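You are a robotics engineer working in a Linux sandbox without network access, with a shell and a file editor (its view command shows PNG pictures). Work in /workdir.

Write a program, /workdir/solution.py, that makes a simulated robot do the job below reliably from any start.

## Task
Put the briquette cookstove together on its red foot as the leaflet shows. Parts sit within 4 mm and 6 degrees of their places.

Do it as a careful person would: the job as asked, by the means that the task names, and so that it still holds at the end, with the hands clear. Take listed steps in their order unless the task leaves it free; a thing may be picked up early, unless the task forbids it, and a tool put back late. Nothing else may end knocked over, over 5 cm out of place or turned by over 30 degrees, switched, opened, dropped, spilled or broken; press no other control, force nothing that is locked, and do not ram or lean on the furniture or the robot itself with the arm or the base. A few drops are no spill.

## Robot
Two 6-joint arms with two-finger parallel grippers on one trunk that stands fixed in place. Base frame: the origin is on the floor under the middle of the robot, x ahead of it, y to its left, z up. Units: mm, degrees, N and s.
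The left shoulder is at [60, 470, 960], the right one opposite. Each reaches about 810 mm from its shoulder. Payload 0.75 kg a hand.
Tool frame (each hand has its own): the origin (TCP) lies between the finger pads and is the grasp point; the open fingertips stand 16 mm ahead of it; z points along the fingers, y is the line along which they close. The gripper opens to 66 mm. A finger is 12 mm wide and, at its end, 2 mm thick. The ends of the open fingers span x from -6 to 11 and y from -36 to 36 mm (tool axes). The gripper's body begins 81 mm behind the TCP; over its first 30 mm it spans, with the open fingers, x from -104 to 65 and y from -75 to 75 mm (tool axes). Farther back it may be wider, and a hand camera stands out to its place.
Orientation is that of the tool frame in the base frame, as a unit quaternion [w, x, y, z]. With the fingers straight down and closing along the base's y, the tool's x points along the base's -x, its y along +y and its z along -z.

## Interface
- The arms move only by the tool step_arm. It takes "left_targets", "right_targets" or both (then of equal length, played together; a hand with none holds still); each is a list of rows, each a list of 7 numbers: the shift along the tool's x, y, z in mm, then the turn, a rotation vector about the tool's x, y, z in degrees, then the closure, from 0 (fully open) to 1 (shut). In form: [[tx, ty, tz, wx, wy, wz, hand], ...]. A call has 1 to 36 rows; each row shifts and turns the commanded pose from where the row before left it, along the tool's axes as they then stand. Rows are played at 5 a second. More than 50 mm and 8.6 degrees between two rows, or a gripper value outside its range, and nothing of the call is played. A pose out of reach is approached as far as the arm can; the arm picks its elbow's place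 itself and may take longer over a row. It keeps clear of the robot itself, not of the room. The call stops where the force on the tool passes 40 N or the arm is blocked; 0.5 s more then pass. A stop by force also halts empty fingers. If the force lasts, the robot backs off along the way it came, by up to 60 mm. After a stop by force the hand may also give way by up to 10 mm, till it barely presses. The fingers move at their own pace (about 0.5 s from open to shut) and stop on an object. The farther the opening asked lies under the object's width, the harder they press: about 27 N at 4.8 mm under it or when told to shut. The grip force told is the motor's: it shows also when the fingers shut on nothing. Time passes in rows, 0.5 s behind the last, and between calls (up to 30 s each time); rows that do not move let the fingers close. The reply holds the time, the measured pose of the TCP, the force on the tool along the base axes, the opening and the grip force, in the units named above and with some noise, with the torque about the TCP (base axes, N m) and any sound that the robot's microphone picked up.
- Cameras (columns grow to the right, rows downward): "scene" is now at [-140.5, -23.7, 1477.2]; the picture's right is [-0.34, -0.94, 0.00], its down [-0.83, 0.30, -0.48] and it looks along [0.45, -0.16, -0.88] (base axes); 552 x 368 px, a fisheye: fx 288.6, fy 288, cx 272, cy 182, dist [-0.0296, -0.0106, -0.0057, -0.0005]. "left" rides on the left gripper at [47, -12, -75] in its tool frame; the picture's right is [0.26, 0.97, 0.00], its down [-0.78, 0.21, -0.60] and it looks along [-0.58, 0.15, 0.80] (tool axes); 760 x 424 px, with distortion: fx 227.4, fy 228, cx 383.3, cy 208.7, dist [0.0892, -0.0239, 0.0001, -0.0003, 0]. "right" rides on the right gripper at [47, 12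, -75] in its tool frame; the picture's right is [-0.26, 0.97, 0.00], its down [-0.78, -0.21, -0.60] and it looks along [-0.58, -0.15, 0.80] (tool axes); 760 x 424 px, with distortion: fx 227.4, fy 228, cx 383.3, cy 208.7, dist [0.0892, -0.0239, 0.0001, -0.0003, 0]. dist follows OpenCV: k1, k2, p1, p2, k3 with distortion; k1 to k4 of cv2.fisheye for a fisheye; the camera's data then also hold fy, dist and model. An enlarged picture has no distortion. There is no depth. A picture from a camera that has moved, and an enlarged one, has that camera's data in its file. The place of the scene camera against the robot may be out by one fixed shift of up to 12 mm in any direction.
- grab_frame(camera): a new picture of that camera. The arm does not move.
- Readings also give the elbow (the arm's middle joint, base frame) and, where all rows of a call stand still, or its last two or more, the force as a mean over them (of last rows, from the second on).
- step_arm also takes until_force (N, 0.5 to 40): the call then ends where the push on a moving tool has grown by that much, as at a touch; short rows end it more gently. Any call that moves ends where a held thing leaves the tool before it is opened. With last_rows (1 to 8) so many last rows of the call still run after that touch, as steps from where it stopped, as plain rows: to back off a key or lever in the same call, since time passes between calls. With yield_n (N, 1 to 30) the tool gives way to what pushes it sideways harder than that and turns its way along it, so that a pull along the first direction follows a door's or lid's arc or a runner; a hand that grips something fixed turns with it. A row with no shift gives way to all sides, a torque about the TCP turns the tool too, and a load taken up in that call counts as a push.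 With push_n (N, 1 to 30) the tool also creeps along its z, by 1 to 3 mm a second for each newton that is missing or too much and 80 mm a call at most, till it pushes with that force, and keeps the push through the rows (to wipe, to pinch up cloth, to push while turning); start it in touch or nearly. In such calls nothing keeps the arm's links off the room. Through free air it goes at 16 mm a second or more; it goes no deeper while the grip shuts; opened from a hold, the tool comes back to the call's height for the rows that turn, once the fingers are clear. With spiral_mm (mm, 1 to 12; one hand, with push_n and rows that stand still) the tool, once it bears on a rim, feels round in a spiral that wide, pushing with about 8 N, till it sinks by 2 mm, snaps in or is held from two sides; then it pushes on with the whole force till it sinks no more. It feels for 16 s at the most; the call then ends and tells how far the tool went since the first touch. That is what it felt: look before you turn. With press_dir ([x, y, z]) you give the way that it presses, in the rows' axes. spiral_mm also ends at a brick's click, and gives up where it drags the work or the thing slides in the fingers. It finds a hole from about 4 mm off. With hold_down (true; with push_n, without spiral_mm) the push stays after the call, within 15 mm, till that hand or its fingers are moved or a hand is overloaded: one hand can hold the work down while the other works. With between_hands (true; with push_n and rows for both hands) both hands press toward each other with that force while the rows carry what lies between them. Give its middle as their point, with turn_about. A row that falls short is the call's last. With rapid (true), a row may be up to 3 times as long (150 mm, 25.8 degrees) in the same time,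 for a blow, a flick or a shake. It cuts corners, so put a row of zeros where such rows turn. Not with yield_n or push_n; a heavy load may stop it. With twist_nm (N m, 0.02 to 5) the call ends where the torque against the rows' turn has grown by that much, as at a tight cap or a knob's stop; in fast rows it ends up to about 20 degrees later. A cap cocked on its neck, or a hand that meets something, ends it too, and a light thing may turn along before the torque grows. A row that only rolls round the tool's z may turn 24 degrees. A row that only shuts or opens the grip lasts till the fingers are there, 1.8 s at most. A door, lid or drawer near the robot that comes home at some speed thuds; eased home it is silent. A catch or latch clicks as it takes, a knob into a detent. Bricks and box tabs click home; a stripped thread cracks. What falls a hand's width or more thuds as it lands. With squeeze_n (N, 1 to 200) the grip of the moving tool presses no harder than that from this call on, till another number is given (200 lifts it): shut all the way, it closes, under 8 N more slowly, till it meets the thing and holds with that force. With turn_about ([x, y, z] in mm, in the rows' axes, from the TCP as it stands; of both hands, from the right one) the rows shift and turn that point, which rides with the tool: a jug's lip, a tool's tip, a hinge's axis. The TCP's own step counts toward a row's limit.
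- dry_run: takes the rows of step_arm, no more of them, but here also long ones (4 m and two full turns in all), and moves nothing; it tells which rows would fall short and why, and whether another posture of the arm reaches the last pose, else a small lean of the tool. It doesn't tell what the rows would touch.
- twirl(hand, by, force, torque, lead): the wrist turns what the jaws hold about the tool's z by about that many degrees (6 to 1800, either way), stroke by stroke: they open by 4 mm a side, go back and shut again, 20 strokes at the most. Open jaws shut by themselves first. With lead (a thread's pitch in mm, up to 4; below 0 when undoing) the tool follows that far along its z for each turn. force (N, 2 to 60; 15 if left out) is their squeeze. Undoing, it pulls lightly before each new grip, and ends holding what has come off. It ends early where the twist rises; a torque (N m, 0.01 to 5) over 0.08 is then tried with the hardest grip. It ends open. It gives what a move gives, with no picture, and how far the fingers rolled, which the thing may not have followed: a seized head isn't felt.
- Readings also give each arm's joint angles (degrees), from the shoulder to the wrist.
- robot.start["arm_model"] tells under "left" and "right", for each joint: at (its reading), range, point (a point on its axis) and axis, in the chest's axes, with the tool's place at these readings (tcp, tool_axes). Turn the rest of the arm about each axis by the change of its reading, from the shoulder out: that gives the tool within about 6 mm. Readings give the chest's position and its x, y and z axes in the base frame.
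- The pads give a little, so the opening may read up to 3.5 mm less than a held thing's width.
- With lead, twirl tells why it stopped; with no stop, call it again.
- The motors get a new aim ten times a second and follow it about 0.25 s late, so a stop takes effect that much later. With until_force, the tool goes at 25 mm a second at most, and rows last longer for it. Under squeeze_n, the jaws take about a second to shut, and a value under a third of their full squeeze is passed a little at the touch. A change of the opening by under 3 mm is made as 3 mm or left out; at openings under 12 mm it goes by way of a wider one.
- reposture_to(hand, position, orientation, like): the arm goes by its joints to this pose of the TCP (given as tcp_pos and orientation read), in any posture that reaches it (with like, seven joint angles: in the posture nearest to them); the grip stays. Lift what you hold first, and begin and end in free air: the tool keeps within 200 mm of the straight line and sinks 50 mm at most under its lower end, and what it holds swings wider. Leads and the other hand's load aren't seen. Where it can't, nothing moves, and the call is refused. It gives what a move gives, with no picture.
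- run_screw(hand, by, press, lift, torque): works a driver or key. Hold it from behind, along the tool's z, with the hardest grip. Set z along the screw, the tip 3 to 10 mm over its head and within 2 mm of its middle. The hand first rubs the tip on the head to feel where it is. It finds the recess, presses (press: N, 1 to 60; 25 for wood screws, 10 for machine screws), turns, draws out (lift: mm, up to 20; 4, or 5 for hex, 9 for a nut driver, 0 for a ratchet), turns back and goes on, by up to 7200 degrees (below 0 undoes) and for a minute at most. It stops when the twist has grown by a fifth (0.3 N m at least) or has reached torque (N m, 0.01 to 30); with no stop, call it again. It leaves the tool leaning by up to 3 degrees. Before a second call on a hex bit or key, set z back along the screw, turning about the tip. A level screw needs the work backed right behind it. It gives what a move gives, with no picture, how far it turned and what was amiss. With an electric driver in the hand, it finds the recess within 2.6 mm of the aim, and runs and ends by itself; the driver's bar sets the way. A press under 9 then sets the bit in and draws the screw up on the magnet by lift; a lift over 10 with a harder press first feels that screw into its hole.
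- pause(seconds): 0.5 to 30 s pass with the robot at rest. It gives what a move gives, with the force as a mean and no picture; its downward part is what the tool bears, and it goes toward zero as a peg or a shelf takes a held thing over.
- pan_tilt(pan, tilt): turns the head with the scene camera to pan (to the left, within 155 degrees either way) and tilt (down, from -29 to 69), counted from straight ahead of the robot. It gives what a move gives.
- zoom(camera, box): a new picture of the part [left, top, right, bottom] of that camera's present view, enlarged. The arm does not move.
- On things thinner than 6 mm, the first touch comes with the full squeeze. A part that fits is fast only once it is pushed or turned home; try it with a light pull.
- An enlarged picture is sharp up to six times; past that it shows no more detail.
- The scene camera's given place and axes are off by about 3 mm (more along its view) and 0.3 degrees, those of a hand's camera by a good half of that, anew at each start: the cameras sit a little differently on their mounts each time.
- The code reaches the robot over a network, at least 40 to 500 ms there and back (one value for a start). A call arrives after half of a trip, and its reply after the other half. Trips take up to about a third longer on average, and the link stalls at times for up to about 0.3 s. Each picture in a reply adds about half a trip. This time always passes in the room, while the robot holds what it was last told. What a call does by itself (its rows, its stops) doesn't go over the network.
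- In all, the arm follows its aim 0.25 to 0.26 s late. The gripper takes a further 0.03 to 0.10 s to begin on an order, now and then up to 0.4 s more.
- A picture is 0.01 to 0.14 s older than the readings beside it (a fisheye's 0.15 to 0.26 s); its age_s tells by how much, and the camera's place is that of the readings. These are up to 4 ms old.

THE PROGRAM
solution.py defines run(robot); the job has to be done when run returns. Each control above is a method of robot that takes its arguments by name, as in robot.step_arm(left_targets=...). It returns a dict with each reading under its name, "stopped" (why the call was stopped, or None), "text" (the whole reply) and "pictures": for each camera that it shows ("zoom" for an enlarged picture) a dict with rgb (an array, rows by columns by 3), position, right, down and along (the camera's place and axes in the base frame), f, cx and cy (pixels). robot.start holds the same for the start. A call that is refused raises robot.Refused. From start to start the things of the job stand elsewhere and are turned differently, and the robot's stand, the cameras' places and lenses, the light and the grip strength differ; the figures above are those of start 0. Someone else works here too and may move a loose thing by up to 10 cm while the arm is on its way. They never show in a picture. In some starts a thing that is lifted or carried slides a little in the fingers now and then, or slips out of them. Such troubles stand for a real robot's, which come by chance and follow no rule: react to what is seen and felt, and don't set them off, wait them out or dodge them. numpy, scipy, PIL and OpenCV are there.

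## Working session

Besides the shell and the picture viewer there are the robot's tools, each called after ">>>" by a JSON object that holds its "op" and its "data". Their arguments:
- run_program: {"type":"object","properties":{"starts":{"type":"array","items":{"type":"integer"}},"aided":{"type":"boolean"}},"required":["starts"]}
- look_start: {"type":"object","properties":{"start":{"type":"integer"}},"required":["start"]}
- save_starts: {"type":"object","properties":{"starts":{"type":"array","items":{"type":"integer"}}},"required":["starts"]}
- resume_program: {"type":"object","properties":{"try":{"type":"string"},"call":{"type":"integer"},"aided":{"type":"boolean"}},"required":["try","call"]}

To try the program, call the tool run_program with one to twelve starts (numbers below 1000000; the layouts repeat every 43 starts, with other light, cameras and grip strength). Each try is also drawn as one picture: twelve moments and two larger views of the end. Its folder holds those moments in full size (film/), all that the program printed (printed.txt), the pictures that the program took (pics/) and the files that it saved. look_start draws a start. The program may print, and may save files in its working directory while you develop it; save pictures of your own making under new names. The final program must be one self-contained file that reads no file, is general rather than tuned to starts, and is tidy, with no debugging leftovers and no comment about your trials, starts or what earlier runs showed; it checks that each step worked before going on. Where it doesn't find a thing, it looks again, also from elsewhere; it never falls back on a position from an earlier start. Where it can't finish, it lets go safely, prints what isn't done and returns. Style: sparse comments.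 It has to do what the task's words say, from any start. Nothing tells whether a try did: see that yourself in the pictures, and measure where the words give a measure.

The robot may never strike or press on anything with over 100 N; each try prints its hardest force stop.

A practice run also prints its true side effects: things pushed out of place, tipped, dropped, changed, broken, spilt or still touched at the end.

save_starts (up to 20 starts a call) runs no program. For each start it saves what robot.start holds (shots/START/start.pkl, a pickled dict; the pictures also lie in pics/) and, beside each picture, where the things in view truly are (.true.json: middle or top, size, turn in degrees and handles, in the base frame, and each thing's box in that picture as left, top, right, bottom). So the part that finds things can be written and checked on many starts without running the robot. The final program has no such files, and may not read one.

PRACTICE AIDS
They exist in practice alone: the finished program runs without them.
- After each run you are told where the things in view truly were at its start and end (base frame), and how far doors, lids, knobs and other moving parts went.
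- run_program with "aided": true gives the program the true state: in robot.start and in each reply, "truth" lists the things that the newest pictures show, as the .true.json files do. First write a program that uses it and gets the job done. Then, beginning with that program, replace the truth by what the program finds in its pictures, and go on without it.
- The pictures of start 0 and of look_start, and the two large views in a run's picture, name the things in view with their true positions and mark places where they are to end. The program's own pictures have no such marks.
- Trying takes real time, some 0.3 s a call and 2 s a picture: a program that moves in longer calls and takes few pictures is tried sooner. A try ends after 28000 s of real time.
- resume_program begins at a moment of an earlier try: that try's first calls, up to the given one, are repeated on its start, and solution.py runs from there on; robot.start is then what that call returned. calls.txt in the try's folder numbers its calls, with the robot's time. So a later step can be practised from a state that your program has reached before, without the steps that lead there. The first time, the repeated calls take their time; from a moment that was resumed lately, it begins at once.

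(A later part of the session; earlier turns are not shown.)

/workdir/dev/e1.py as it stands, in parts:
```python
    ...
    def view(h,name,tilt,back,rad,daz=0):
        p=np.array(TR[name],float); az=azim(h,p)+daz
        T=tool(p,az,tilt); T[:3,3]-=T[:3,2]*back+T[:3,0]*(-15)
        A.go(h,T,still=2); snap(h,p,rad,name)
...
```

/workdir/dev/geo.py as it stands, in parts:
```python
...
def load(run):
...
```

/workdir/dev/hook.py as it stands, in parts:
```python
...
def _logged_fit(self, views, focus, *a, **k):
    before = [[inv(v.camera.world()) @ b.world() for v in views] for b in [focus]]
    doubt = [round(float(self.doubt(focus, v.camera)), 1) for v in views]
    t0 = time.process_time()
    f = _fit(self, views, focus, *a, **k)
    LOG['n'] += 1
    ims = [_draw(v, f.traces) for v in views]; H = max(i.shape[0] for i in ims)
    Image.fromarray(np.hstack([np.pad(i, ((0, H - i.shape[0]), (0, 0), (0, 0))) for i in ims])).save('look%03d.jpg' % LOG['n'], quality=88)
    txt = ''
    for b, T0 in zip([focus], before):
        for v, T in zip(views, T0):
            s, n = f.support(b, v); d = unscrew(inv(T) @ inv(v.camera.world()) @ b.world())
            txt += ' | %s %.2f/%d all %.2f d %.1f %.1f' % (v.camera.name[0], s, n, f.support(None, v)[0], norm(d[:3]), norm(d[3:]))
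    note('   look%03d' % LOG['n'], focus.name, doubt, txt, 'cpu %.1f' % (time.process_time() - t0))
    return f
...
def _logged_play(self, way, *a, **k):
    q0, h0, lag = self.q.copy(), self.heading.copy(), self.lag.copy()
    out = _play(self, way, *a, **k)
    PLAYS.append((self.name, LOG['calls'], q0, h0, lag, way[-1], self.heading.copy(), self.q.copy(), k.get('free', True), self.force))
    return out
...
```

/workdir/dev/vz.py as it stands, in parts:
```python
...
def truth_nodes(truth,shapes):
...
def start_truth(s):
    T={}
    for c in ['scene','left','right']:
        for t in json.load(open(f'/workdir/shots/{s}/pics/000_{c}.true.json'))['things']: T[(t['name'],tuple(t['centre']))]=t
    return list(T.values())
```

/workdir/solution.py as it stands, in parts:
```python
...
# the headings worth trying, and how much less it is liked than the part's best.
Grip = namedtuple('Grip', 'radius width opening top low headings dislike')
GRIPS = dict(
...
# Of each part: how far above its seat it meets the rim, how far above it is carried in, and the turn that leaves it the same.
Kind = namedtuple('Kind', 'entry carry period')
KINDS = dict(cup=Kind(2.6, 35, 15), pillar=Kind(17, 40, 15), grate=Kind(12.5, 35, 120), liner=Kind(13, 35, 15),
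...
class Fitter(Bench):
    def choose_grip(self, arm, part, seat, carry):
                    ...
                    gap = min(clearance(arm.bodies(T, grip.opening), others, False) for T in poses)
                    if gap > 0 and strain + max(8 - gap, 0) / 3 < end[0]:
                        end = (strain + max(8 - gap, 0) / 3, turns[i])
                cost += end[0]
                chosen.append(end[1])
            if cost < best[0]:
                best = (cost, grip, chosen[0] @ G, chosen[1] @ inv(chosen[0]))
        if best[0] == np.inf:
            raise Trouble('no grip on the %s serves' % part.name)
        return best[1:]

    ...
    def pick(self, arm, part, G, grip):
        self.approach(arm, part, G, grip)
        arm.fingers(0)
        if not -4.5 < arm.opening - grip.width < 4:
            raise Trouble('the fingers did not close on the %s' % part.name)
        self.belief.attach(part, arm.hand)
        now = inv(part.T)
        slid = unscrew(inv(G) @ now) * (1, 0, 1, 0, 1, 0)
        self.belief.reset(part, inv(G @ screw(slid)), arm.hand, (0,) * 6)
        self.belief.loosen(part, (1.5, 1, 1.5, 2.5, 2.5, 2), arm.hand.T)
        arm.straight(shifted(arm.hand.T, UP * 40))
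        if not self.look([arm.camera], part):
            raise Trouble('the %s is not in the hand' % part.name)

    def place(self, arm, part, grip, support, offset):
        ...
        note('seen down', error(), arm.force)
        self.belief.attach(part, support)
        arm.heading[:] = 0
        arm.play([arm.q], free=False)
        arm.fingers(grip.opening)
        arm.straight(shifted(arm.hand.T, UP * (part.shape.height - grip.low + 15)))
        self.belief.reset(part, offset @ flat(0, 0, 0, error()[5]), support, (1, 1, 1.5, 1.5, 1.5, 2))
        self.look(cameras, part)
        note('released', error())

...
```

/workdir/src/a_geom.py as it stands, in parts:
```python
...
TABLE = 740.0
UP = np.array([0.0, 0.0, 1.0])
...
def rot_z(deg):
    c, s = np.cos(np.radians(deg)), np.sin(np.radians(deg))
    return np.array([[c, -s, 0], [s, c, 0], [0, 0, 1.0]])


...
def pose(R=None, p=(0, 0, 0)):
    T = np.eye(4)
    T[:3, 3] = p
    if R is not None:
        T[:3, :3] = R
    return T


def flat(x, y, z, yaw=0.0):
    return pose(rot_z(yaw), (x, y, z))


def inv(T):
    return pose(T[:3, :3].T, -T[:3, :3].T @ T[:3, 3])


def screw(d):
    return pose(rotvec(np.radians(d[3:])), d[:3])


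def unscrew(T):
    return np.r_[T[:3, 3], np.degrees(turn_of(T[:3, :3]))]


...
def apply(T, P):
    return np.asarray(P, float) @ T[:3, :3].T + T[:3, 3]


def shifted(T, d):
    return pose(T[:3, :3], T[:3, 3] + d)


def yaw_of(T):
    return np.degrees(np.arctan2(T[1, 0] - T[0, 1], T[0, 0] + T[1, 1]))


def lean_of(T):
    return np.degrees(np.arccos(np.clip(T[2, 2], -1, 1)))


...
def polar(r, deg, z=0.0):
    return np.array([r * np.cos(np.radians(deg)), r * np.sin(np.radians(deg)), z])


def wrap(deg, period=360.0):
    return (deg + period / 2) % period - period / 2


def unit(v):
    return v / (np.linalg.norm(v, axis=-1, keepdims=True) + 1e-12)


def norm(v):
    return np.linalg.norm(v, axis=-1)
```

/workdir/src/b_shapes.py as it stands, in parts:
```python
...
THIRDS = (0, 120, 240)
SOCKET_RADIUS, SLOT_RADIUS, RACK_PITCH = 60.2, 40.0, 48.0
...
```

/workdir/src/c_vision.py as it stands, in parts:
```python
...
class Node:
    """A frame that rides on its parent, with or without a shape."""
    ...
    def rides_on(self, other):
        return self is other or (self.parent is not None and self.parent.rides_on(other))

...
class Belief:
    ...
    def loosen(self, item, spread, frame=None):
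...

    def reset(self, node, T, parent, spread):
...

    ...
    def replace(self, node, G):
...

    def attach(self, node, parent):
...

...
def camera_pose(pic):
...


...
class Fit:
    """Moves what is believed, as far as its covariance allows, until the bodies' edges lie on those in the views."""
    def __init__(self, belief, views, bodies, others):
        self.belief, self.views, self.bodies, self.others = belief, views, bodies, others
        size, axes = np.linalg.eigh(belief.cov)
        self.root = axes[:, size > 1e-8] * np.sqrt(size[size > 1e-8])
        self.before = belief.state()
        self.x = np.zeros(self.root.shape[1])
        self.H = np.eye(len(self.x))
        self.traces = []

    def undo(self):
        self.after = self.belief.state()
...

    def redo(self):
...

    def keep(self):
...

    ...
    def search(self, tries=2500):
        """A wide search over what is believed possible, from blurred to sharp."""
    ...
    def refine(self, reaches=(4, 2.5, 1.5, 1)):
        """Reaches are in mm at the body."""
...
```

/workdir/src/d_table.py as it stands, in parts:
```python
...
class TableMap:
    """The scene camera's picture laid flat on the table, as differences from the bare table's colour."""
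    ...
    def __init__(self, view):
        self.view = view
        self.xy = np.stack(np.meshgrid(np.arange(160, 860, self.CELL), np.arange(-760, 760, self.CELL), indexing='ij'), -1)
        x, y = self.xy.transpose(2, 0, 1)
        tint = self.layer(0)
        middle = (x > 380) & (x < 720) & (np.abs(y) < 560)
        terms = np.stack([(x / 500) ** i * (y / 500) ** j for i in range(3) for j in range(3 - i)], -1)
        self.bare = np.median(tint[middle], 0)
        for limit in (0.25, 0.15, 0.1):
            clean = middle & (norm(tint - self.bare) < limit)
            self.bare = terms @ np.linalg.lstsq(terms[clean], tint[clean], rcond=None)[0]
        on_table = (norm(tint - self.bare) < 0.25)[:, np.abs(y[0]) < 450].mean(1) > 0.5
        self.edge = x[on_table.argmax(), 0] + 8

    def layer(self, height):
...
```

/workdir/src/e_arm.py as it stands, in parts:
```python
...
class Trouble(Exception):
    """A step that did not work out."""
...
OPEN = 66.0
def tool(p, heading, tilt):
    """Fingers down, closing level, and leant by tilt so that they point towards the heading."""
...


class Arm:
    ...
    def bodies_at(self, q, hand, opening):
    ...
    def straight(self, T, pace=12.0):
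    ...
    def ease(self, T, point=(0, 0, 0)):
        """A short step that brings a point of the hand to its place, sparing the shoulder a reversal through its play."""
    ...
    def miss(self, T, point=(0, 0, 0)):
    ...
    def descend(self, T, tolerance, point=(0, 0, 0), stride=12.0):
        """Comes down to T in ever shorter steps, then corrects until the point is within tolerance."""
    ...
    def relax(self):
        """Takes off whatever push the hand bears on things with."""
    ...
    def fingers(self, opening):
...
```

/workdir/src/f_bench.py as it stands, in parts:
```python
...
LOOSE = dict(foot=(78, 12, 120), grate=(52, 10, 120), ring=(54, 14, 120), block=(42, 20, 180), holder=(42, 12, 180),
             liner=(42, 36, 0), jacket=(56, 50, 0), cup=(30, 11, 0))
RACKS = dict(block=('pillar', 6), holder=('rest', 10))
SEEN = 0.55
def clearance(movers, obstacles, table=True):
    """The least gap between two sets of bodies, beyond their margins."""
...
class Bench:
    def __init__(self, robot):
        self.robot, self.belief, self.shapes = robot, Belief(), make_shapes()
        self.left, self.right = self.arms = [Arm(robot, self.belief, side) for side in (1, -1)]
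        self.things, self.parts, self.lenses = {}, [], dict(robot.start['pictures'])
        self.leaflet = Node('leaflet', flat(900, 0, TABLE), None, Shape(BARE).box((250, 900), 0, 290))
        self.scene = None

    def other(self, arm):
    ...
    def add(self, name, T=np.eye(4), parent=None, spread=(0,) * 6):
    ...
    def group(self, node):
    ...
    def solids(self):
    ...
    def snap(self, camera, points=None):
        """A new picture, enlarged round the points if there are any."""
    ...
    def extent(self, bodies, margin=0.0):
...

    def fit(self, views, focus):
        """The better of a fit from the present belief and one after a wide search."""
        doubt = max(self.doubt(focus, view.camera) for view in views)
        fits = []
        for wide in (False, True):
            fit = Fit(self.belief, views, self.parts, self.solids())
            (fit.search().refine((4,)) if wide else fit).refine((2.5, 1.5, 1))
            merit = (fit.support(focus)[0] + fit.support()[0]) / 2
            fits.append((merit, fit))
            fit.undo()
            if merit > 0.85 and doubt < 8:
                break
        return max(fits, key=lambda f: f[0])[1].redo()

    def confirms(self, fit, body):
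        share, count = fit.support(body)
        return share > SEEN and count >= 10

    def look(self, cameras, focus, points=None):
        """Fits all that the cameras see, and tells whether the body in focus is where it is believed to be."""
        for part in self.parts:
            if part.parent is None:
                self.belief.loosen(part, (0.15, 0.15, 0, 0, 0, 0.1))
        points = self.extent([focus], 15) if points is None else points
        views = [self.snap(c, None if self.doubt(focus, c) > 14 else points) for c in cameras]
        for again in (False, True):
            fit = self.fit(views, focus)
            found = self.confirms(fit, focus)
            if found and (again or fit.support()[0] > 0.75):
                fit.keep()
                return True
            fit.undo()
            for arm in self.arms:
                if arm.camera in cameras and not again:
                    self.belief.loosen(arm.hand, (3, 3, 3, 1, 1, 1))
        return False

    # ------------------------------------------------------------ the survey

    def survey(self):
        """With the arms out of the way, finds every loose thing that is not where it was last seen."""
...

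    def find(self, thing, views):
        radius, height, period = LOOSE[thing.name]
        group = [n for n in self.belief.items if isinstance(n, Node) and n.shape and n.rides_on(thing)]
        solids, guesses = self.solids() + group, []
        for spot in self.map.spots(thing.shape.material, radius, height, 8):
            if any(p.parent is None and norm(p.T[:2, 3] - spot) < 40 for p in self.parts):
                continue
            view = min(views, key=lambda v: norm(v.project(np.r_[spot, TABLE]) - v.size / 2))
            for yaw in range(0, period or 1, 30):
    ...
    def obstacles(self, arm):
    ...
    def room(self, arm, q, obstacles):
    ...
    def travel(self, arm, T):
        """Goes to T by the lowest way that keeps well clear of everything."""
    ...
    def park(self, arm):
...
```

```bash
cd /workdir && python - <<'EOF'
p='src/f_bench.py'; s=open(p).read()
a=s.index("    def fit(self, views, focus):"); b=s.index("    def find(self, thing, views):")
s=s[:a]+'''    def fit(self, views, focus):
        """The better of a fit from the present belief and one after a wide search."""
        doubt = max(self.doubt(body, view.camera) for view in views for body in focus)
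        fits = []
        for wide in (False, True):
            fit = Fit(self.belief, views, self.parts, self.solids())
            (fit.search().refine((4,)) if wide else fit).refine((2.5, 1.5, 1))
            fit.merit = (min(fit.support(body)[0] for body in focus) + fit.support()[0]) / 2
            fits.append(fit)
            fit.undo()
            if fit.merit > 0.85 and doubt < 8:
                break
        return max(fits, key=lambda f: f.merit).redo()

    def confirms(self, fit, body):
        share, count = fit.support(body)
        return share > SEEN and count >= 10

    def refutes(self, fit, body):
        share, count = fit.support(body)
        return share < 0.45 and count >= 20

    def look(self, cameras, focus, points):
        """Fits all that the cameras see round the points. The bodies in focus have to be where they are believed to be."""
        loose = [part for part in self.parts if part.parent is None]
        for part in loose:
            self.belief.loosen(part, (0.15, 0.15, 0, 0, 0, 0.1))
        views = [self.snap(c, None if max(self.doubt(b, c) for b in focus) > 14 else points) for c in cameras]
        for again in (False, True):
            fit = self.fit(views, focus)
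            missed = [body for body in focus if not self.confirms(fit, body)]
            if not missed and (again or fit.merit > 0.8):
                fit.keep()
                if any(self.refutes(fit, part) for part in loose):
                    self.review()
                return
            fit.undo()
            if again:
                raise Trouble('the %s is not seen where it should be' % missed[0].name)
            for arm in self.arms:
                if arm.camera in cameras:
                    self.belief.loosen(arm.hand, (3, 3, 3, 1, 1, 1))
                if arm.held in focus:
                    self.belief.loosen(arm.held, (4, 1, 4, 3, 8, 3), arm.hand.T)

    # ------------------------------------------------------------ the survey

    def overview(self, test):
        """Enlarged views of the whole table, and the loose things for which the test of their fit holds."""
        views = [self.snap(self.scene, [(x, y + dy, TABLE) for x in (330, 760) for dy in (-250, 250)]) for y in (380, 0, -380)]
        fit = Fit(self.belief, views, self.parts, self.solids()).refine((1.5,))
        picked = [part for part in self.parts if part.parent is None and test(fit, part)]
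        fit.undo()
        return views, picked

    def review(self):
        for thing in self.overview(self.refutes)[1]:
            raise Trouble('the %s has been moved' % thing.name)

    def survey(self):
        """With the arms out of the way, finds every loose thing that is not where it was last seen."""
        for arm in self.arms:
            self.park(arm)
        if self.scene is None:
            self.robot.pan_tilt(pan=0, tilt=48)
            self.robot.pause(seconds=0.5)
            self.lenses['scene'] = self.robot.grab_frame(camera='scene')['pictures']['scene']
            self.scene = self.belief.add(Node('scene', camera_pose(self.lenses['scene'])), (6, 6, 6, 0.3, 0.3, 0.3))
        self.map = TableMap(self.snap(self.scene))
        views, moved = self.overview(lambda fit, part: not self.confirms(fit, part))
        for thing in moved:
            self.lose(thing)
        self.missing = [thing for thing in self.missing if not self.find(thing, views)]
        for thing in self.missing:
            raise Trouble('the %s is not to be found' % thing.name)

    def lose(self, thing):
        self.parts = [part for part in self.parts if not part.rides_on(thing)]
        self.missing.append(thing)

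'''+s[b:]
s=s.replace('''        self.things, self.parts, self.lenses = {}, [], dict(robot.start['pictures'])
''','''        self.lenses = dict(robot.start['pictures'])
        self.things = {name: self.add(name) for name in LOOSE}
        self.stock = {name: [thing] for name, thing in self.things.items()}
        for rack, (name, z) in RACKS.items():
            self.stock[name] = [self.add(name, flat(0, k * RACK_PITCH, z), self.things[rack], (0.5, 0.5, 0, 1.2, 1.2, 1.5))
                                for k in (-1, 0, 1)]
        self.parts, self.missing = [], list(self.things.values())
''')
open(p,'w').write(s)
p='src/c_vision.py'; s=open(p).read()
s=s.replace("        self.traces = []\n\n    def undo","        self.traces, self.merit = [], 0.0\n\n    def undo")
open(p,'w').write(s)
p='src/d_table.py'; s=open(p).read()
s=s.replace('''        on_table = (norm(tint - self.bare) < 0.25)[:, np.abs(y[0]) < 450].mean(1) > 0.5
        self.edge = x[on_table.argmax(), 0] + 8
''','''        self.clear = norm(tint - self.bare) < 0.25
        self.edge = x[(self.clear[:, np.abs(y[0]) < 450].mean(1) > 0.5).argmax(), 0] + 8

    def is_bare(self, spot, radius):
        return self.clear[norm(self.xy - spot) < radius].mean() > 0.9
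''')
open(p,'w').write(s)
EOF
cat > src/g_job.py <<'EOF'


# ---------------------------------------------------------------- handling the parts

# A grip: how far off the part's axis, the width gripped, the opening to come with, the heights that the pads span,
# the headings worth trying, and how much less it is liked than the part's best.
Grip = namedtuple('Grip', 'radius width opening top low headings dislike')
GRIPS = dict(
    cup=[Grip(0, 58, 66, 22, 7, [0], 0), Grip(27.6, 2.8, 22, 22, 7, [0], 2)],
    pillar=[Grip(0, 12, 32, 51, 30, [0], 0)],
    grate=[Grip(42.2, 8.3, 26, 17, 7.5, range(0, 120, 15), 0)],
    liner=[Grip(33, 8, 24, 72, 52, [0], 0), Grip(33, 8, 25, 72, 61, [0], 3)],
    jacket=[Grip(48.5, 3, 20, 100, 77, [0], 0), Grip(48.5, 3, 20, 100, 85, [0], 2)],
    ring=[Grip(0, 44, 62, 31, 18, (0, 60), 0), Grip(20, 4, 18, 31, 17, (75, 90, 105), 3)],
    rest=[Grip(0, 6, 24, 39.7, 24, [0], 0), Grip(0, 42, 58, 39.7, 28, [90], 1)])
SOCKET_GRIP = Grip(0, 22, 44, 32, 18, range(0, 360, 15), 0)
# Of each part: how far above its seat it meets the rim, how far above it is carried in, and the turn that leaves it the same.
Kind = namedtuple('Kind', 'entry carry period')
KINDS = dict(cup=Kind(3.6, 35, 15), pillar=Kind(17.3, 48, 15), grate=Kind(12, 42, 120), liner=Kind(13.6, 44, 15),
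             jacket=Kind(13.3, 92, 15), ring=Kind(7.6, 38, 120), rest=Kind(13, 42, 180))
Plan = namedtuple('Plan', 'cost arm part grip G')


def grip_pose(grip, heading, side, tilt):
    T = tool(polar(grip.radius, heading + 90 * side, (grip.top + grip.low) / 2), heading, tilt)
    ahead = ((grip.top - grip.low) / 2 - 5 * np.sin(np.radians(tilt))) / np.cos(np.radians(tilt))
    return T @ pose(p=(-1.7, 0, ahead - 16))


def upright(T):
    return flat(*T[:3, 3], yaw_of(T))


def ghost(part, T):
    return Node(part.name, T, None, part.shape)


class Fitter(Bench):
    # ------------------------------------------------------------ choosing grips

    def turns(self, arm, part, G, W, lift):
        """The part's alike turns at W, from the easiest on the arm."""
        turns = [flat(0, 0, 0, a) for a in range(0, 360, KINDS[part.name].period)]
        return sorted(((max(arm.strain(shifted(W @ S @ G, UP * z)) for z in (0, lift)), S) for S in turns), key=lambda t: t[0])

    def crowding(self, arm, poses, opening, obstacles):
        """A cost for how near the hand comes to things, infinite if it touches them."""
        bodies = [body for T in poses for body in arm.bodies(T, opening)]
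        gap, height = clearance(bodies, obstacles + [self.leaflet], False), clearance(bodies, [])
        return max(8 - gap, 0) / 3 if min(gap, height) > 0 else np.inf

    def best_turn(self, arm, part, grip, G, W, turns):
        others, best = [p for p in self.parts if p is not part], (np.inf, None)
        for strain, S in turns:
            if strain >= best[0]:
                break
            cost = strain + self.crowding(arm, [shifted(W @ S @ G, UP * z) for z in (0, 14, 28)], grip.opening, others)
            best = (cost, S) if cost < best[0] else best
        return best

    def plan(self, parts, seat, carry):
        """The arm, the part and the hand's pose on it that best suit both where the part stands and the seat."""
        options = []
        for arm, part in product(self.arms, parts):
            ends = (part.world(), 55), (seat, carry)
            if max(norm((W[:3, 3] - arm.shoulder)[:2]) for W, _ in ends) > 790:
                continue
            for grip in GRIPS[part.name]:
                for heading, side, tilt in product(grip.headings, (1, -1) if grip.radius else (1,), range(0, 55, 9)):
                    G = grip_pose(grip, heading, side, tilt)
                    if clearance(arm.bodies_at(arm.q, Node('hand', G), grip.opening)[:3], [ghost(part, np.eye(4))], False) > 0:
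                        turns = [self.turns(arm, part, G, *end) for end in ends]
                        cost = grip.dislike + (tilt / (20 if grip.radius else 35)) ** 2
                        options.append((cost + turns[0][0][0] + turns[1][0][0], Plan(cost, arm, part, grip, G), turns))
        best = Plan(np.inf, None, None, None, None)
        for least, (cost, arm, part, grip, G), turns in sorted(options, key=lambda o: o[0]):
            if least >= best.cost:
                break
            here, S = self.best_turn(arm, part, grip, G, part.world(), turns[0])
            if cost + here < best.cost:
                cost += here + self.best_turn(arm, part, grip, G, seat, turns[1])[0]
                best = Plan(cost, arm, part, grip, S @ G) if cost < best.cost else best
        return best

    # ------------------------------------------------------------ taking hold and letting go

    def take_hold(self, arm, part, grip, G):
        """Brings the open fingers round the part, looking at it on the way, and shuts them."""
        base = part.parent if part.parent and part.parent.name in RACKS else part
        over = part.shape.height - grip.low + 10
        arm.asked = OPEN
        if base.parent is None:
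            self.belief.loosen(base, (3, 3, 0, 0, 0, 1))
        self.travel(arm, shifted(part.world() @ G, UP * (over + 22)))
        self.look([arm.camera], [part], self.extent(self.group(base), 25))
        arm.grip, arm.asked = grip, grip.opening
        arm.descend(shifted(part.world() @ G, UP * over), 2.5, stride=16)
        self.look([arm.camera], [part], self.extent(self.group(base), 15))
        arm.descend(part.world() @ G, 1.5)
        note('at grip', arm.miss(part.world() @ G))
        arm.fingers(0)
        if not arm.is_gripping():
            raise Trouble('the fingers did not close on the %s' % part.name)

    def pick(self, plan):
        _, arm, part, grip, G = plan
        note('plan', arm.name, part.name, plan.cost, 'width', grip.width, 'low', grip.low, 'tilt', 180 - lean_of(G))
        self.take_hold(arm, part, grip, G)
        slid = unscrew(inv(part.world() @ G) @ arm.hand.T) * (1, 0, 1, 0, 1, 0)
        self.belief.reset(part, inv(G @ screw(slid)), arm.hand, (0,) * 6)
        self.belief.loosen(part, (1.5, 1, 1.5, 2.5, 2.5, 2), arm.hand.T)
        arm.held = part
        arm.straight(shifted(arm.hand.T, UP * 40))
        self.look([arm.camera], [part], self.extent([part], 15))
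        note('held', unscrew(part.T @ G), arm.opening)

    def let_go(self, arm):
        """Opens the fingers without a jerk and draws them up clear."""
        arm.relax()
        arm.fingers(arm.grip.opening)
        rise, arm.grip, arm.held = arm.grip.top - arm.grip.low + 28, None, None
        arm.straight(shifted(arm.hand.T, UP * rise))

    def press_home(self, arm, part, aim, height, patience):
        """Lowers the held part in short steps, each from where it has got to, till it is down or goes no further."""
        arm.free_lag, stalls = arm.lag, 0
        while height() > 0.8 and stalls < patience():
            before = height()
            arm.ease(aim(max(before - 3.5, -1.5)), part.T[:3, 3])
            stalls = stalls + 1 if before - height() < 0.6 else 0
            note('   down', arm.miss(aim(0), part.T[:3, 3]), arm.force)

    # ------------------------------------------------------------ putting a part on its seat

    def insert(self, arm, support, offset):
        """Lines the held part up over its seat, seen from two sides, and lowers it in."""
        part, kind = arm.held, KINDS[arm.held.name]
        G, seat = inv(part.T), upright(support.world() @ offset)
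        turn = self.best_turn(arm, part, arm.grip, G, seat, self.turns(arm, part, G, seat, kind.carry))[1]
        if turn is None:
            self.put_down(arm)
            raise Trouble('the %s sits badly in the hand' % part.name)
        point = part.T[:3, 3]

        def aim(height):
            return shifted(upright(support.world() @ offset) @ turn, UP * height) @ inv(part.T)

        def error():
            return arm.miss(aim(0), part.T[:3, 3])

        def watch():
            self.belief.loosen(part, (0.3, 0.1, 0.3, 0.4, 0.4, 0.3), arm.hand.T)
            self.look(cameras, [part, support], np.vstack([self.extent([part], 12), apply(seat, base * 1.3) - UP * 10]))
            note('align', error())

        base = part.shape.points[part.shape.points[:, 2] < 30]
        ghosts = arm.bodies(aim(kind.entry + 6)) + arm.bodies(aim(kind.carry))
        cameras = [arm.camera, self.watch(self.other(arm), apply(shifted(seat, UP * kind.entry), base), ghosts,
                                          apply(aim(kind.entry), arm.mount[:3, 3]))]
        self.travel(arm, aim(kind.carry))
        watch()
        arm.descend(aim(kind.carry - 10), 3, point)
        for _ in range(4):
            arm.descend(aim(kind.entry + 11), 2, point)
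            watch()
            arm.descend(aim(kind.entry + 3.5), 1.1, point, 4)
            watch()
            if norm(error()[:2]) > 1.4:
                arm.descend(aim(kind.entry + 3), 1.1, point, 4)
            self.press_home(arm, part, aim, lambda: error()[2], lambda: 2 if error()[2] > kind.entry - 2 else 4)
            self.belief.loosen(part, (1.5, 0.3, 1.5, 2, 2.5, 1), arm.hand.T)
            watch()
            if error()[2] < max(kind.entry - 5, 2):
                return cameras
            arm.relax()
            arm.straight(aim(kind.entry + 18))
        raise Trouble('the %s does not go into its place' % part.name)

    def check_seat(self, part, support, offset, cameras):
        """Looks whether the part that was let go has settled on its seat."""
        where = inv(support.world()) @ part.world()
        views, fits = [self.snap(camera, self.extent([part], 25)) for camera in cameras], []
        for T in (offset @ flat(0, 0, 0, yaw_of(inv(offset) @ where)), where):
            self.belief.reset(part, T, support, (1.2, 1.2, 2, 2, 2, 2))
            fits.append(self.fit(views, [part]))
            fits[-1].undo()
        fit = max(fits, key=lambda f: f.merit).redo()
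        if not self.confirms(fit, part):
            fit.undo()
            self.lose(part)
            raise Trouble('the %s is not seen on its seat' % part.name)
        fit.keep()
        off = inv(offset) @ part.T
        note('released', unscrew(off), [round(f.merit, 2) for f in fits])
        twist = abs(wrap(yaw_of(off), KINDS[part.name].period)) if KINDS[part.name].period > 15 else 0
        if norm(off[:3, 3]) > 3 or max(lean_of(off), twist) > 4:
            raise Trouble('the %s does not sit right' % part.name)

    # ------------------------------------------------------------ putting a part aside

    def free_spots(self, part, avoid=()):
        """Bare places on the table within easy reach of the nearest arm, from the best."""
        shoulder = min((arm.shoulder for arm in self.arms), key=lambda s: norm(s - part.world()[:3, 3]))
        others, spots = [p for p in self.parts if p is not part], []
        for x, y in product(np.arange(self.map.edge + 75, 720, 30), range(-630, 631, 30)):
            T, reach = flat(x, y, TABLE), norm(shoulder[:2] - (x, y))
            if 300 < reach < 640 and self.map.is_bare((x, y), part.shape.radius):
                gap = min(clearance([ghost(part, T)], others, False), clearance([ghost(part, T)], avoid, False) - 30)
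                if gap > 15:
                    spots.append((max(reach - 520, 0) / 50 - gap / 20 + norm(T[:3, 3] - part.world()[:3, 3]) / 300, T))
        return [T for _, T in sorted(spots, key=lambda s: s[0])]

    def put_down(self, arm, spots=None):
        part, G = arm.held, inv(arm.held.T)
        for spot in spots or self.free_spots(part):
            turn = self.best_turn(arm, part, arm.grip, G, spot, self.turns(arm, part, G, spot, 30))[1]
            if turn is not None:
                break
        else:
            raise Trouble('there is no room to put the %s down' % part.name)

        def aim(height):
            return shifted(spot @ turn, UP * height) @ inv(part.T)

        self.travel(arm, aim(30))
        self.belief.loosen(part, (0.5, 0.1, 0.5, 0.5, 1, 0.5), arm.hand.T)
        self.look([arm.camera], [part], self.extent([part], 60))
        arm.descend(aim(6), 3, part.T[:3, 3])
        self.press_home(arm, part, lambda h: aim(h - 1.5), lambda: arm.miss(aim(-1.5), part.T[:3, 3])[2], lambda: 2)
        self.belief.reset(part, flat(*part.world()[:2, 3], TABLE, yaw_of(part.world())), None, (3, 3, 0, 0, 0, 3))
        self.let_go(arm)
        self.look([arm.camera], [part], self.extent([part], 25))

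    def put_aside(self, part, avoid=()):
        for spot in self.free_spots(part, avoid)[:30:3]:
            plan = self.plan([part], spot, 30)
            if plan.arm:
                self.pick(plan)
                return self.put_down(plan.arm, [spot] + self.free_spots(part, avoid))
        raise Trouble('no grip on the %s serves' % part.name)


# ---------------------------------------------------------------- the job

ORDER = ['foot', 'cup'] + ['pillar'] * 3 + ['grate', 'liner', 'jacket', 'ring'] + ['rest'] * 3
# What each part rests on, and how far from its axis and how high.
SEATS = dict(cup=('foot', 0, 14), pillar=('foot', SOCKET_RADIUS, 14.7), grate=('foot', 0, 66.7), liner=('grate', 0, 4.4),
             jacket=('grate', 0, 4.7), ring=('jacket', 0, 92.4), rest=('ring', SLOT_RADIUS, 13))
GYRATION = 53.0


def towed(T, socket, site, length):
    """The foot's pose after it is pulled that far towards the site by one socket, behind which it swings in."""
    for _ in range(int(np.ceil(length / 10))):
        way, lever = 10 * unit(np.r_[site - T[:2, 3], 0]), T[:3, :3] @ socket
        T = flat(*(T[:3, 3] + way), yaw_of(T) + np.degrees(np.cross(lever, way)[2] / GYRATION ** 2))
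    return T


class Job(Fitter):
    def __init__(self, robot):
        super().__init__(robot)
        self.foot, self.seated = self.things['foot'], {}

    def serving(self, rack):
        return min(self.arms, key=lambda arm: norm(arm.shoulder - self.things[rack].T[:3, 3]))

    # ------------------------------------------------------------ the foot has to stand where both arms can work

    def sweep(self, site):
        here = self.foot.T[:2, 3]
        return [ghost(self.foot, flat(*p, TABLE)) for p in np.linspace(here, site, int(norm(site - here) / 40) + 2)[1:]]

    def in_the_way(self, site):
        sweep = self.sweep(site)
        return [p for p in self.parts if p.parent is None and p is not self.foot
                and clearance(self.group(p), sweep, False) < (12 if p.name in RACKS else 22)]

    def choose_site(self):
        def awkwardness(site):
            reaches = [norm(self.serving(rack).shoulder[:2] - site) for rack in RACKS]
            return (np.maximum(np.subtract(reaches, (605, 575)) / 25, 0) ** 2).sum()

        here = self.foot.T[:2, 3]
        sites = [np.array(p) for p in product(np.arange(self.map.edge + 85, 600, 10), range(-200, 200, 10))]
        best = (awkwardness(here) - 2, here)
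        for cost, site in sorted(((awkwardness(s) + norm(s - here) / 150, s) for s in sites), key=lambda c: c[0]):
            if cost >= best[0]:
                break
            blocking = self.in_the_way(site)
            if cost + len(blocking) < best[0] and not any(p.name in RACKS for p in blocking):
                best = (cost + len(blocking), site)
        return best[1]

    def plan_tow(self, site):
        """The arm, the socket and the hand's pose on the foot for a pull towards the site."""
        grip, others, options = SOCKET_GRIP, [p for p in self.parts if p is not self.foot], []
        length, way = min(norm(site - self.foot.T[:2, 3]), 70), unit(site - self.foot.T[:2, 3])
        for a in THIRDS:
            socket = polar(SOCKET_RADIUS, a)
            path = [towed(self.foot.T, socket, site, length * k / 2) for k in range(3)]
            swing = abs(wrap(yaw_of(path[-1]) - yaw_of(path[0]))) / 25 + 3 * (apply(path[0], socket)[:2] @ way < path[0][:2, 3] @ way)
            for arm, heading, tilt in product(self.arms, grip.headings, range(0, 46, 9)):
                G = shifted(grip_pose(grip, heading, 1, tilt), socket)
                strain = max(arm.strain(shifted(T @ G, UP * z)) for T in path for z in (0, 45))
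                options.append((strain + swing + ((tilt - 20) / 25) ** 2 - 1.5 * abs((path[1] @ G)[:2, 1] @ way), arm, socket, G, path))
        best = (np.inf,)
        for cost, arm, socket, G, path in sorted(options, key=lambda o: o[0]):
            if cost >= best[0]:
                break
            if clearance(arm.bodies_at(arm.q, Node('hand', G), grip.opening)[:3], [ghost(self.foot, np.eye(4))], False) > 0:
                cost += self.crowding(arm, [T @ G for T in path], grip.opening, others)
                best = (cost, arm, socket, G) if cost < best[0] else best
        if best[0] == np.inf:
            raise Trouble('no hand gets hold of the foot')
        note('tow', best[0], best[1].name, best[2], 'tilt', 180 - lean_of(best[3]))
        return best[1:]

    def tow(self, site):
        """Slides the foot towards the site for as long as one grip serves."""
        foot = self.foot
        arm, socket, G = self.plan_tow(site)
        self.take_hold(arm, foot, SOCKET_GRIP, G)
        arm.free_lag = arm.lag
        for _ in range(30):
            goal = towed(foot.T, socket, site, 10)
            if norm(site - foot.T[:2, 3]) < 8 or arm.strain(goal @ G) > 6 or self.room(arm, arm.reach(goal @ G), [
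                    p for p in self.obstacles(arm) if p is not foot]) < 0:
                break
            inside = apply(inv(arm.hand.T) @ foot.T, socket + 25 * UP)
            arm.straight(goal @ G, 6)
            moved = apply(arm.hand.T, inside) - apply(foot.T, socket + 25 * UP)
            share = np.clip(moved[:2] @ unit(site - foot.T[:2, 3]) / 10, 0, 2)
            T = flat(0, 0, 0, yaw_of(foot.T) + share * wrap(yaw_of(goal) - yaw_of(foot.T)))
            foot.T = shifted(T, apply(foot.T, socket) + moved * (1, 1, 0) - apply(T, socket))
            self.belief.loosen(foot, (1.5, 1.5, 0, 0, 0, 3), foot.T @ pose(p=socket))
            self.look([arm.camera, self.scene], [foot], self.extent([foot], 15))
            off = apply(inv(foot.T @ G) @ arm.hand.T, (0, 0, 8)) - (0, 0, 8)
            note('   towed', foot.T[:2, 3], yaw_of(foot.T), off, arm.opening, arm.force, arm.lag)
            if norm(off) > 8 or not arm.is_gripping():
                break
        self.let_go(arm)
        self.belief.loosen(foot, (2, 2, 0, 0, 0, 2))
        self.look([arm.camera, self.scene], [foot], self.extent([foot], 15))

    def set_foot(self):
        site = self.choose_site()
        note('site', site, 'from', self.foot.T[:2, 3], 'edge', self.map.edge)
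        for _ in range(10):
            if norm(site - self.foot.T[:2, 3]) < 14:
                return
            for part in self.in_the_way(site):
                if part.name in RACKS:
                    raise Trouble('the %s is in the way of the foot' % part.name)
                self.put_aside(part, self.sweep(site))
            self.review()
            self.tow(site)
        raise Trouble('the foot does not come within reach')

    # ------------------------------------------------------------ the steps of the leaflet

    def next_seat(self, name):
        on, radius, height = SEATS[name]
        support = self.things[on]
        if not radius:
            return support, flat(0, 0, height, yaw_of(self.foot.T) - yaw_of(support.world()))
        shoulder = self.serving(next(rack for rack in RACKS if RACKS[rack][0] == name)).shoulder
        taken = [T[:3, 3] for part, T in self.seated.items() if part.name == name]
        free = [T for T in (pose(rot_z(a), polar(radius, a, height)) for a in THIRDS) if all(norm(T[:3, 3] - p) > 1 for p in taken)]
        return support, max(free, key=lambda T: norm((support.world() @ T)[:3, 3] - shoulder))

    def fit_part(self, name):
        support, offset = self.next_seat(name)
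        arm = next((arm for arm in self.arms if arm.held), None)
        if arm is None:
            self.review()
            parts = [part for part in self.stock[name] if part not in self.seated]
            parts = [part for part in parts if not part.parent or part.parent.name not in RACKS] or parts
            plan = self.plan(parts, upright(support.world() @ offset), KINDS[name].carry)
            if plan.arm is None:
                self.put_aside(parts[0], [self.foot])
                raise Trouble('no grip on the %s serves' % name)
            self.pick(plan)
            arm = plan.arm
        part = arm.held
        cameras = self.insert(arm, support, offset)
        self.belief.attach(part, support)
        self.let_go(arm)
        self.check_seat(part, support, offset, cameras)
        self.seated[part] = offset

    def recover(self):
        """Frees a hand that holds nothing loose, notes a part that has left the hand, and looks the table over."""
        for arm in self.arms:
            if arm.grip:
                arm.relax()
                if arm.held and not arm.is_gripping():
                    self.belief.attach(arm.held, None)
                    self.lose(arm.held)
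                    arm.held = None
                if not arm.held:
                    self.let_go(arm)
        self.survey()

    def persist(self, name):
        for attempt in range(6):
            try:
                if attempt or self.missing:
                    self.recover()
                for arm in self.arms:
                    if arm.held and arm.held.name != name:
                        self.put_down(arm)
                return self.set_foot() if name == 'foot' else self.fit_part(name)
            except Trouble as trouble:
                note('TROUBLE', trouble)
                reason = trouble
        raise reason


def run(robot):
    job = Job(robot)
    for name in ORDER:
        job.persist(name)
    for arm in job.arms:
        job.park(arm)
EOF
python - <<'EOF'
p='/workdir/src/e_arm.py'; s=open(p).read()
s+='''
    def is_gripping(self):
        return max(self.grip.width - 4.5, 1.0) < self.opening < self.grip.width + 4
'''
open(p,'w').write(s)
p='/workdir/dev/hook.py'; s=open(p).read()
s=s.replace("for b in [focus]]","for b in focus]").replace("self.doubt(focus, v.camera)","self.doubt(focus[0], v.camera)").replace("zip([focus], before)","zip(focus, before)").replace("focus.name, doubt","'+'.join(b.name for b in focus), doubt")
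s=s.replace("txt += ' | %s %.2f/%d all %.2f d %.1f %.1f' % (v.camera.name[0], s, n, f.support(None, v)[0], norm(d[:3]), norm(d[3:]))","txt += '|%s %.2f/%d d%.1f,%.1f' % (v.camera.name[0], s, n, norm(d[:3]), norm(d[3:]))")
s=s.replace("txt, 'cpu %.1f' % (time.process_time() - t0))","txt, 'all %.2f' % f.support()[0])")
s=s.replace("k.get('free', True)","True")
open(p,'w').write(s)
EOF
cat > dev/dry.py <<'EOF'
exec(open('/workdir/dev/vz.py').read())
VERB=False
def note(*a):
    if VERB: print(*a)
class R: pass
class FakeMap:
    def __init__(s,job): s.edge=min(min(apply(p.world(),p.shape.corners)[:,0].min() for p in job.parts)-15,365)
    def is_bare(s,*a): return True
def world(s):
    r=R(); r.start=pickle.load(open(f'/workdir/shots/{s}/start.pkl','rb')); job=Job(r)
    B=truth_nodes(start_truth(s),job.shapes)
    for k,v in job.things.items(): v.T=B[k].T
    job.parts=[p for v in job.stock.values() for p in v]; job.missing=[]; job.map=FakeMap(job)
    return job,B
def dry(s):
    t0=time.time(); job,B=world(s); site=job.choose_site(); out='%2d edge %d foot %s -> %s '%(s,job.map.edge,job.foot.T[:2,3].round(),site.round())
    if norm(site-job.foot.T[:2,3])>14:
        for p in job.in_the_way(site):
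            for spot in job.free_spots(p,job.sweep(site))[:30:3]:
                plan=job.plan([p],spot,30)
                if plan.arm: p.T=spot; out+='[%s %.1f %s]'%(p.name,plan.cost,spot[:2,3]); break
            else: out+='[%s FAIL]'%p.name
        while norm(site-job.foot.T[:2,3])>14:
            try: arm,socket,G=job.plan_tow(site)
            except Trouble: out+=' TOWFAIL'; job.foot.T[:2,3]=site; break
            n=0
            while norm(site-job.foot.T[:2,3])>8:
                goal=towed(job.foot.T,socket,site,10)
                if arm.strain(goal@G)>6 or job.room(arm,arm.reach(goal@G),[p for p in job.parts if p is not job.foot])<0: break
                job.foot.T=goal; n+=1
            out+=' tow%s t%d n%d'%(arm.name[0],round(180-lean_of(G)),n)
            if not n: job.foot.T[:2,3]=site
    out+='\n     '
    for name in ORDER[1:]:
        support,offset=job.next_seat(name); parts=[p for p in job.stock[name] if p not in job.seated]
        plan=job.plan(parts,upright(support.world()@offset),KINDS[name].carry)
        part=plan.part or parts[0]
        out+=' %s:%s'%(name[:3],'%s%.1f/t%d/w%d'%(plan.arm.name[0],plan.cost,round(180-lean_of(plan.G)),plan.grip.width) if plan.arm else 'FAIL')
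        part.parent,part.T=support,offset; job.seated[part]=offset
    print(out,'%.0fs'%(time.time()-t0),flush=True)
if __name__=='__main__':
    for s in map(int,sys.argv[1:]): dry(s)
EOF
(python dev/dry.py $(seq 0 14) > /tmp/a.txt 2>&1 &  python dev/dry.py $(seq 15 29) > /tmp/b.txt 2>&1; wait; cat /tmp/a.txt /tmp/b.txt)
```

```text
 0 edge 332 foot [559.   2.] -> [418. -20.] [cup 0.1 [ 497.5 -300. ]] towl t36 n14
      cup:r2.3/t9/w58 pil:l1.2/t27/w12 pil:l0.2/t9/w12 pil:l0.3/t9/w12 gra:l0.9/t18/w8 lin:l0.8/t18/w8 jac:r1.8/t9/w3 rin:r0.4/t18/w44 res:r1.7/t27/w6 res:r1.6/t18/w42 res:r0.7/t9/w6 3s
 1 edge 278 foot [428. -20.] -> [428. -20.] 
      cup:r4.0/t36/w58 pil:l0.9/t27/w12 pil:l0.6/t18/w12 pil:l0.0/t0/w12 gra:l0.3/t9/w8 lin:l0.9/t18/w8 jac:r1.9/t9/w3 rin:r0.4/t18/w44 res:r2.4/t36/w6 res:r3.2/t27/w42 res:r0.5/t9/w6 2s
 2 edge 321 foot [534. -18.] -> [416. -20.] [cup 0.0 [ 516.37 -330.  ]] towr t18 n11
      cup:r2.3/t9/w58 pil:l1.3/t27/w12 pil:l0.2/t9/w12 pil:l0.3/t9/w12 gra:l0.4/t9/w8 lin:l1.0/t18/w8 jac:r1.9/t9/w3 rin:r0.6/t18/w44 res:r4.1/t27/w6 res:r1.5/t18/w42 res:r1.2/t9/w6 3s
 3 edge 244 foot [545.  59.] -> [419. -10.]  towl t27 n14
      cup:r2.3/t9/w58 pil:l1.2/t27/w12 pil:l0.4/t9/w12 pil:l0.0/t0/w12 gra:l0.2/t0/w8 lin:l0.4/t9/w8 jac:r2.1/t9/w3 rin:r0.5/t18/w44 res:r1.6/t36/w6 res:r1.8/t18/w42 res:r0.3/t9/w6 3s
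 4 edge 334 foot [ 464. -180.] -> [419. -20.] [liner 0.2 [ 529.37 -330.  ]] towr t9 n16
      cup:r2.9/t27/w58 pil:l0.9/t27/w12 pil:l0.5/t18/w12 pil:l0.0/t0/w12 gra:l1.7/t18/w8 lin:r0.1/t0/w8 jac:r2.4/t18/w3 rin:r0.4/t18/w44 res:r2.1/t27/w42 res:r2.2/t18/w42 res:r0.6/t0/w6 3s
 5 edge 345 foot [586. -78.] -> [431. -40.] [jacket 0.0 [ 420.57 -480.  ]] towr t18 n16
      cup:l2.5/t18/w58 pil:l1.5/t36/w12 pil:l0.4/t18/w12 pil:l0.1/t9/w12 gra:l0.9/t18/w8 lin:l1.1/t18/w8 jac:r1.7/t0/w3 rin:r0.4/t9/w44 res:r0.8/t27/w6 res:r0.7/t18/w6 res:r0.7/t9/w6 3s
 6 edge 288 foot [ 523. -128.] -> [414. -20.] [cup 0.0 [ 483.67 -300.  ]] towr t18 n15
      cup:r2.3/t9/w58 pil:l0.9/t27/w12 pil:l0.6/t18/w12 pil:l0.0/t0/w12 gra:l0.4/t9/w8 lin:l0.9/t18/w8 jac:r1.8/t9/w3 rin:r0.8/t18/w44 res:r1.6/t27/w6 res:r2.3/t18/w42 res:r0.8/t9/w6 3s
 7 edge 243 foot [378. -29.] -> [378. -29.] 
      cup:r2.3/t9/w58 pil:l0.8/t18/w12 pil:l0.5/t18/w12 pil:l0.0/t0/w12 gra:l0.1/t0/w8 lin:l0.8/t18/w8 jac:r1.6/t0/w3 rin:r0.2/t9/w44 res:r2.3/t18/w6 res:r1.7/t9/w42 res:r0.3/t0/w6 3s
 8 edge 268 foot [ 414. -121.] -> [374. -50.]  towr t18 n8
      cup:l3.6/t36/w58 pil:r0.7/t27/w12 pil:l0.7/t18/w12 pil:l0.0/t0/w12 gra:l0.3/t9/w8 lin:l0.9/t18/w8 jac:r1.7/t0/w3 rin:r0.1/t0/w44 res:r0.6/t9/w6 res:r1.0/t9/w6 res:r0.1/t0/w6 3s
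 9 edge 268 foot [572. -97.] -> [413. -30.] [jacket 0.0 [ 583.38 -480.  ]] towr t18 n17
      cup:r2.4/t0/w58 pil:r0.3/t18/w12 pil:l0.5/t18/w12 pil:l0.0/t0/w12 gra:l0.3/t9/w8 lin:l0.9/t18/w8 jac:r1.7/t0/w3 rin:r0.5/t9/w44 res:r2.8/t18/w6 res:r1.5/t9/w42 res:r0.2/t9/w6 3s
10 edge 324 foot [439. -50.] -> [419. -20.]  towr t18 n3
      cup:r3.8/t36/w58 pil:l1.0/t27/w12 pil:l0.5/t18/w12 pil:l0.0/t0/w12 gra:l0.3/t9/w8 lin:l0.8/t18/w8 jac:r1.8/t9/w3 rin:r0.6/t9/w44 res:r2.1/t27/w6 res:r2.0/t18/w42 res:r0.5/t9/w6 2s
11 edge 303 foot [512. -74.] -> [419. -20.] [cup 0.0 [ 378.51 -240.  ]] towr t18 n10
      cup:r2.4/t9/w58 pil:l1.0/t27/w12 pil:l0.5/t18/w12 pil:l0.0/t0/w12 gra:l0.3/t9/w8 lin:l0.8/t18/w8 jac:r1.8/t9/w3 rin:r0.9/t18/w44 res:r0.9/t27/w6 res:r1.7/t18/w42 res:r0.2/t9/w6 4s
12 edge 341 foot [568. -68.] -> [426. -20.] [liner 0.0 [536.11 330.  ]][cup 0.0 [ 506.11 -240.  ]] towr t18 n15
      cup:r2.3/t9/w58 pil:l1.1/t27/w12 pil:l0.5/t18/w12 pil:l0.0/t0/w12 gra:l0.3/t9/w8 lin:l0.9/t18/w8 jac:r1.9/t9/w3 rin:r0.7/t18/w44 res:FAIL res:r1.6/t18/w42 res:r1.3/t9/w6 3s
13 edge 267 foot [533. -20.] -> [422. -20.] [cup 0.0 [ 432.11 -210.  ]] towr t18 n11
      cup:r2.3/t9/w58 pil:l1.4/t27/w12 pil:l0.3/t9/w12 pil:l0.4/t9/w12 gra:l0.3/t9/w8 lin:l0.9/t18/w8 jac:r2.2/t9/w3 rin:r0.8/t27/w44 res:r4.5/t27/w6 res:r1.7/t18/w42 res:r2.3/t9/w6 3s
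14 edge 292 foot [ 408. -105.] -> [377. -50.]  towr t18 n6
      cup:l2.4/t18/w58 pil:l1.0/t27/w12 pil:l1.0/t27/w12 pil:l0.0/t0/w12 gra:l0.9/t18/w8 lin:l0.9/t18/w8 jac:r1.6/t0/w3 rin:r0.0/t0/w44 res:r0.5/t18/w6 res:r0.5/t9/w6 res:r0.1/t0/w6 3s
15 edge 336 foot [529.  42.] -> [421.  20.]  towl t18 n11
      cup:l2.4/t9/w58 pil:l0.8/t18/w12 pil:l0.0/t0/w12 pil:l0.0/t0/w12 gra:l0.1/t0/w8 lin:l0.1/t0/w8 jac:r2.5/t18/w3 rin:r0.8/t27/w44 res:r2.3/t36/w6 res:r1.8/t27/w42 res:r1.7/t18/w6 3s
16 edge 365 foot [552.  22.] -> [450 -20]  towl t18 n11
      cup:l2.7/t18/w58 pil:l1.9/t36/w12 pil:l0.5/t18/w12 pil:l0.2/t9/w12 gra:l0.8/t9/w8 lin:l1.0/t18/w8 jac:r2.4/t18/w3 rin:r2.3/t36/w44 res:r2.2/t36/w6 res:r1.8/t18/w42 res:r0.9/t9/w6 2s
17 edge 313 foot [523. -60.] -> [419. -20.]  towr t18 n11
      cup:l2.6/t9/w58 pil:l0.9/t27/w12 pil:l0.5/t18/w12 pil:l0.0/t0/w12 gra:l1.3/t18/w8 lin:l0.8/t18/w8 jac:r1.8/t9/w3 rin:r0.4/t18/w44 res:r1.1/t27/w6 res:r2.1/t18/w42 res:r1.0/t9/w6 2s
18 edge 365 foot [645. -75.] -> [450 -20] [jacket 0.3 [440. 420.]][cup 0.0 [ 470. -240.]] towr t27 n20
      cup:r2.3/t9/w58 pil:l1.5/t36/w12 pil:l0.4/t18/w12 pil:l0.1/t9/w12 gra:l1.9/t27/w8 lin:l1.1/t18/w8 jac:l3.6/t27/w3 rin:r1.7/t27/w44 res:r3.3/t27/w6 res:r1.5/t18/w42 res:r3.1/t18/w6 3s
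19 edge 282 foot [500.   6.] -> [417. -20.] [cup 0.0 [ 447.07 -480.  ]] towl t27 n8
      cup:r2.5/t9/w58 pil:l1.2/t27/w12 pil:l0.5/t9/w12 pil:l0.1/t0/w12 gra:l0.3/t9/w8 lin:l0.8/t18/w8 jac:r1.9/t9/w3 rin:r0.7/t18/w44 res:r1.7/t27/w6 res:r2.2/t18/w42 res:r0.6/t9/w6 3s
20 edge 343 foot [ 542. -112.] -> [428. -20.] [grate 0.0 [418.45 210.  ]][cup 0.0 [ 418.45 -390.  ]] towr t18 n14
      cup:r2.5/t9/w58 pil:l0.9/t27/w12 pil:l0.7/t18/w12 pil:l0.0/t0/w12 gra:l0.5/t9/w8 lin:l0.8/t18/w8 jac:r2.2/t9/w3 rin:r0.7/t27/w44 res:r4.3/t27/w6 res:r1.5/t18/w42 res:r0.1/t9/w6 3s
21 edge 266 foot [365.  53.] -> [365.  53.] 
      cup:r2.4/t18/w58 pil:l0.2/t9/w12 pil:l0.0/t0/w12 pil:l0.0/t0/w12 gra:l0.1/t0/w8 lin:l0.0/t0/w8 jac:r2.5/t18/w3 rin:r1.3/t27/w44 res:r1.5/t36/w6 res:r2.9/t18/w42 res:r0.7/t18/w6 2s
22 edge 365 foot [560. -48.] -> [450 -20]  towr t18 n11
      cup:l2.4/t18/w58 pil:l1.7/t36/w12 pil:l0.5/t18/w12 pil:l0.1/t9/w12 gra:l3.6/t36/w8 lin:l1.1/t18/w8 jac:r2.4/t18/w3 rin:r1.5/t36/w44 res:r4.3/t27/w6 res:r1.6/t18/w42 res:r3.2/t18/w42 2s
23 edge 314 foot [523.  -8.] -> [420. -20.] [cup 0.0 [ 479.61 -360.  ]] towr t18 n10
      cup:r2.3/t9/w58 pil:l1.2/t27/w12 pil:l0.1/t9/w12 pil:l0.1/t9/w12 gra:l0.3/t9/w8 lin:l0.8/t18/w8 jac:r1.9/t9/w3 rin:r0.4/t18/w44 res:r2.6/t27/w6 res:r1.6/t18/w42 res:r0.7/t9/w6 3s
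24 edge 337 foot [ 521. -164.] -> [423. -20.] [cup 0.0 [502.92 300.  ]] towr t18 n17
      cup:l2.6/t18/w58 pil:l0.9/t27/w12 pil:l0.9/t27/w12 pil:l0.0/t0/w12 gra:l4.9/t36/w8 lin:l0.8/t18/w8 jac:r1.8/t9/w3 rin:r0.7/t27/w44 res:r3.3/t27/w42 res:r1.8/t18/w42 res:r1.0/t9/w6 3s
25 edge 270 foot [ 368. -113.] -> [355. -80.]  towr t9 n3
      cup:l2.9/t18/w58 pil:l1.8/t27/w12 pil:l1.0/t27/w12 pil:l0.3/t9/w12 gra:l1.0/t18/w8 lin:r0.8/t18/w8 jac:r1.6/t0/w3 rin:r0.0/t0/w44 res:r0.1/t0/w6 res:r0.2/t0/w6 res:r0.2/t0/w6 3s
26 edge 362 foot [621. -87.] -> [448. -20.] [cup 0.3 [437.9 360. ]] towr t18 n18
      cup:l2.7/t18/w58 pil:l1.4/t36/w12 pil:l0.5/t18/w12 pil:l0.1/t9/w12 gra:l3.8/t36/w8 lin:l1.1/t18/w8 jac:r2.4/t18/w3 rin:r0.9/t27/w44 res:r2.6/t27/w6 res:r1.5/t18/w42 res:r3.0/t18/w6 3s
27 edge 365 foot [600. -46.] -> [450 -20]  towr t27 n15
      cup:l2.7/t18/w58 pil:l1.4/t36/w12 pil:l0.4/t18/w12 pil:l0.1/t9/w12 gra:l0.9/t18/w8 lin:l1.0/t18/w8 jac:r4.5/t27/w3 rin:r1.5/t27/w44 res:r2.1/t27/w6 res:r1.5/t18/w42 res:r3.1/t18/w42 2s
28 edge 289 foot [445. -46.] -> [414. -20.]  towr t18 n4
      cup:l2.4/t9/w58 pil:l0.9/t27/w12 pil:l0.7/t18/w12 pil:l0.0/t0/w12 gra:l0.2/t9/w8 lin:l0.7/t9/w8 jac:r1.8/t9/w3 rin:r0.5/t18/w44 res:r3.3/t27/w42 res:r1.6/t18/w42 res:r0.8/t0/w6 3s
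29 edge 269 foot [ 468. -101.] -> [405. -30.]  towr t18 n9
      cup:r2.2/t0/w58 pil:l1.0/t27/w12 pil:l1.1/t27/w12 pil:l0.0/t0/w12 gra:l0.3/t9/w8 lin:l0.8/t18/w8 jac:r1.6/t0/w3 rin:r0.2/t9/w44 res:r2.3/t27/w42 res:r1.6/t18/w42 res:r0.0/t0/w6 3s
```

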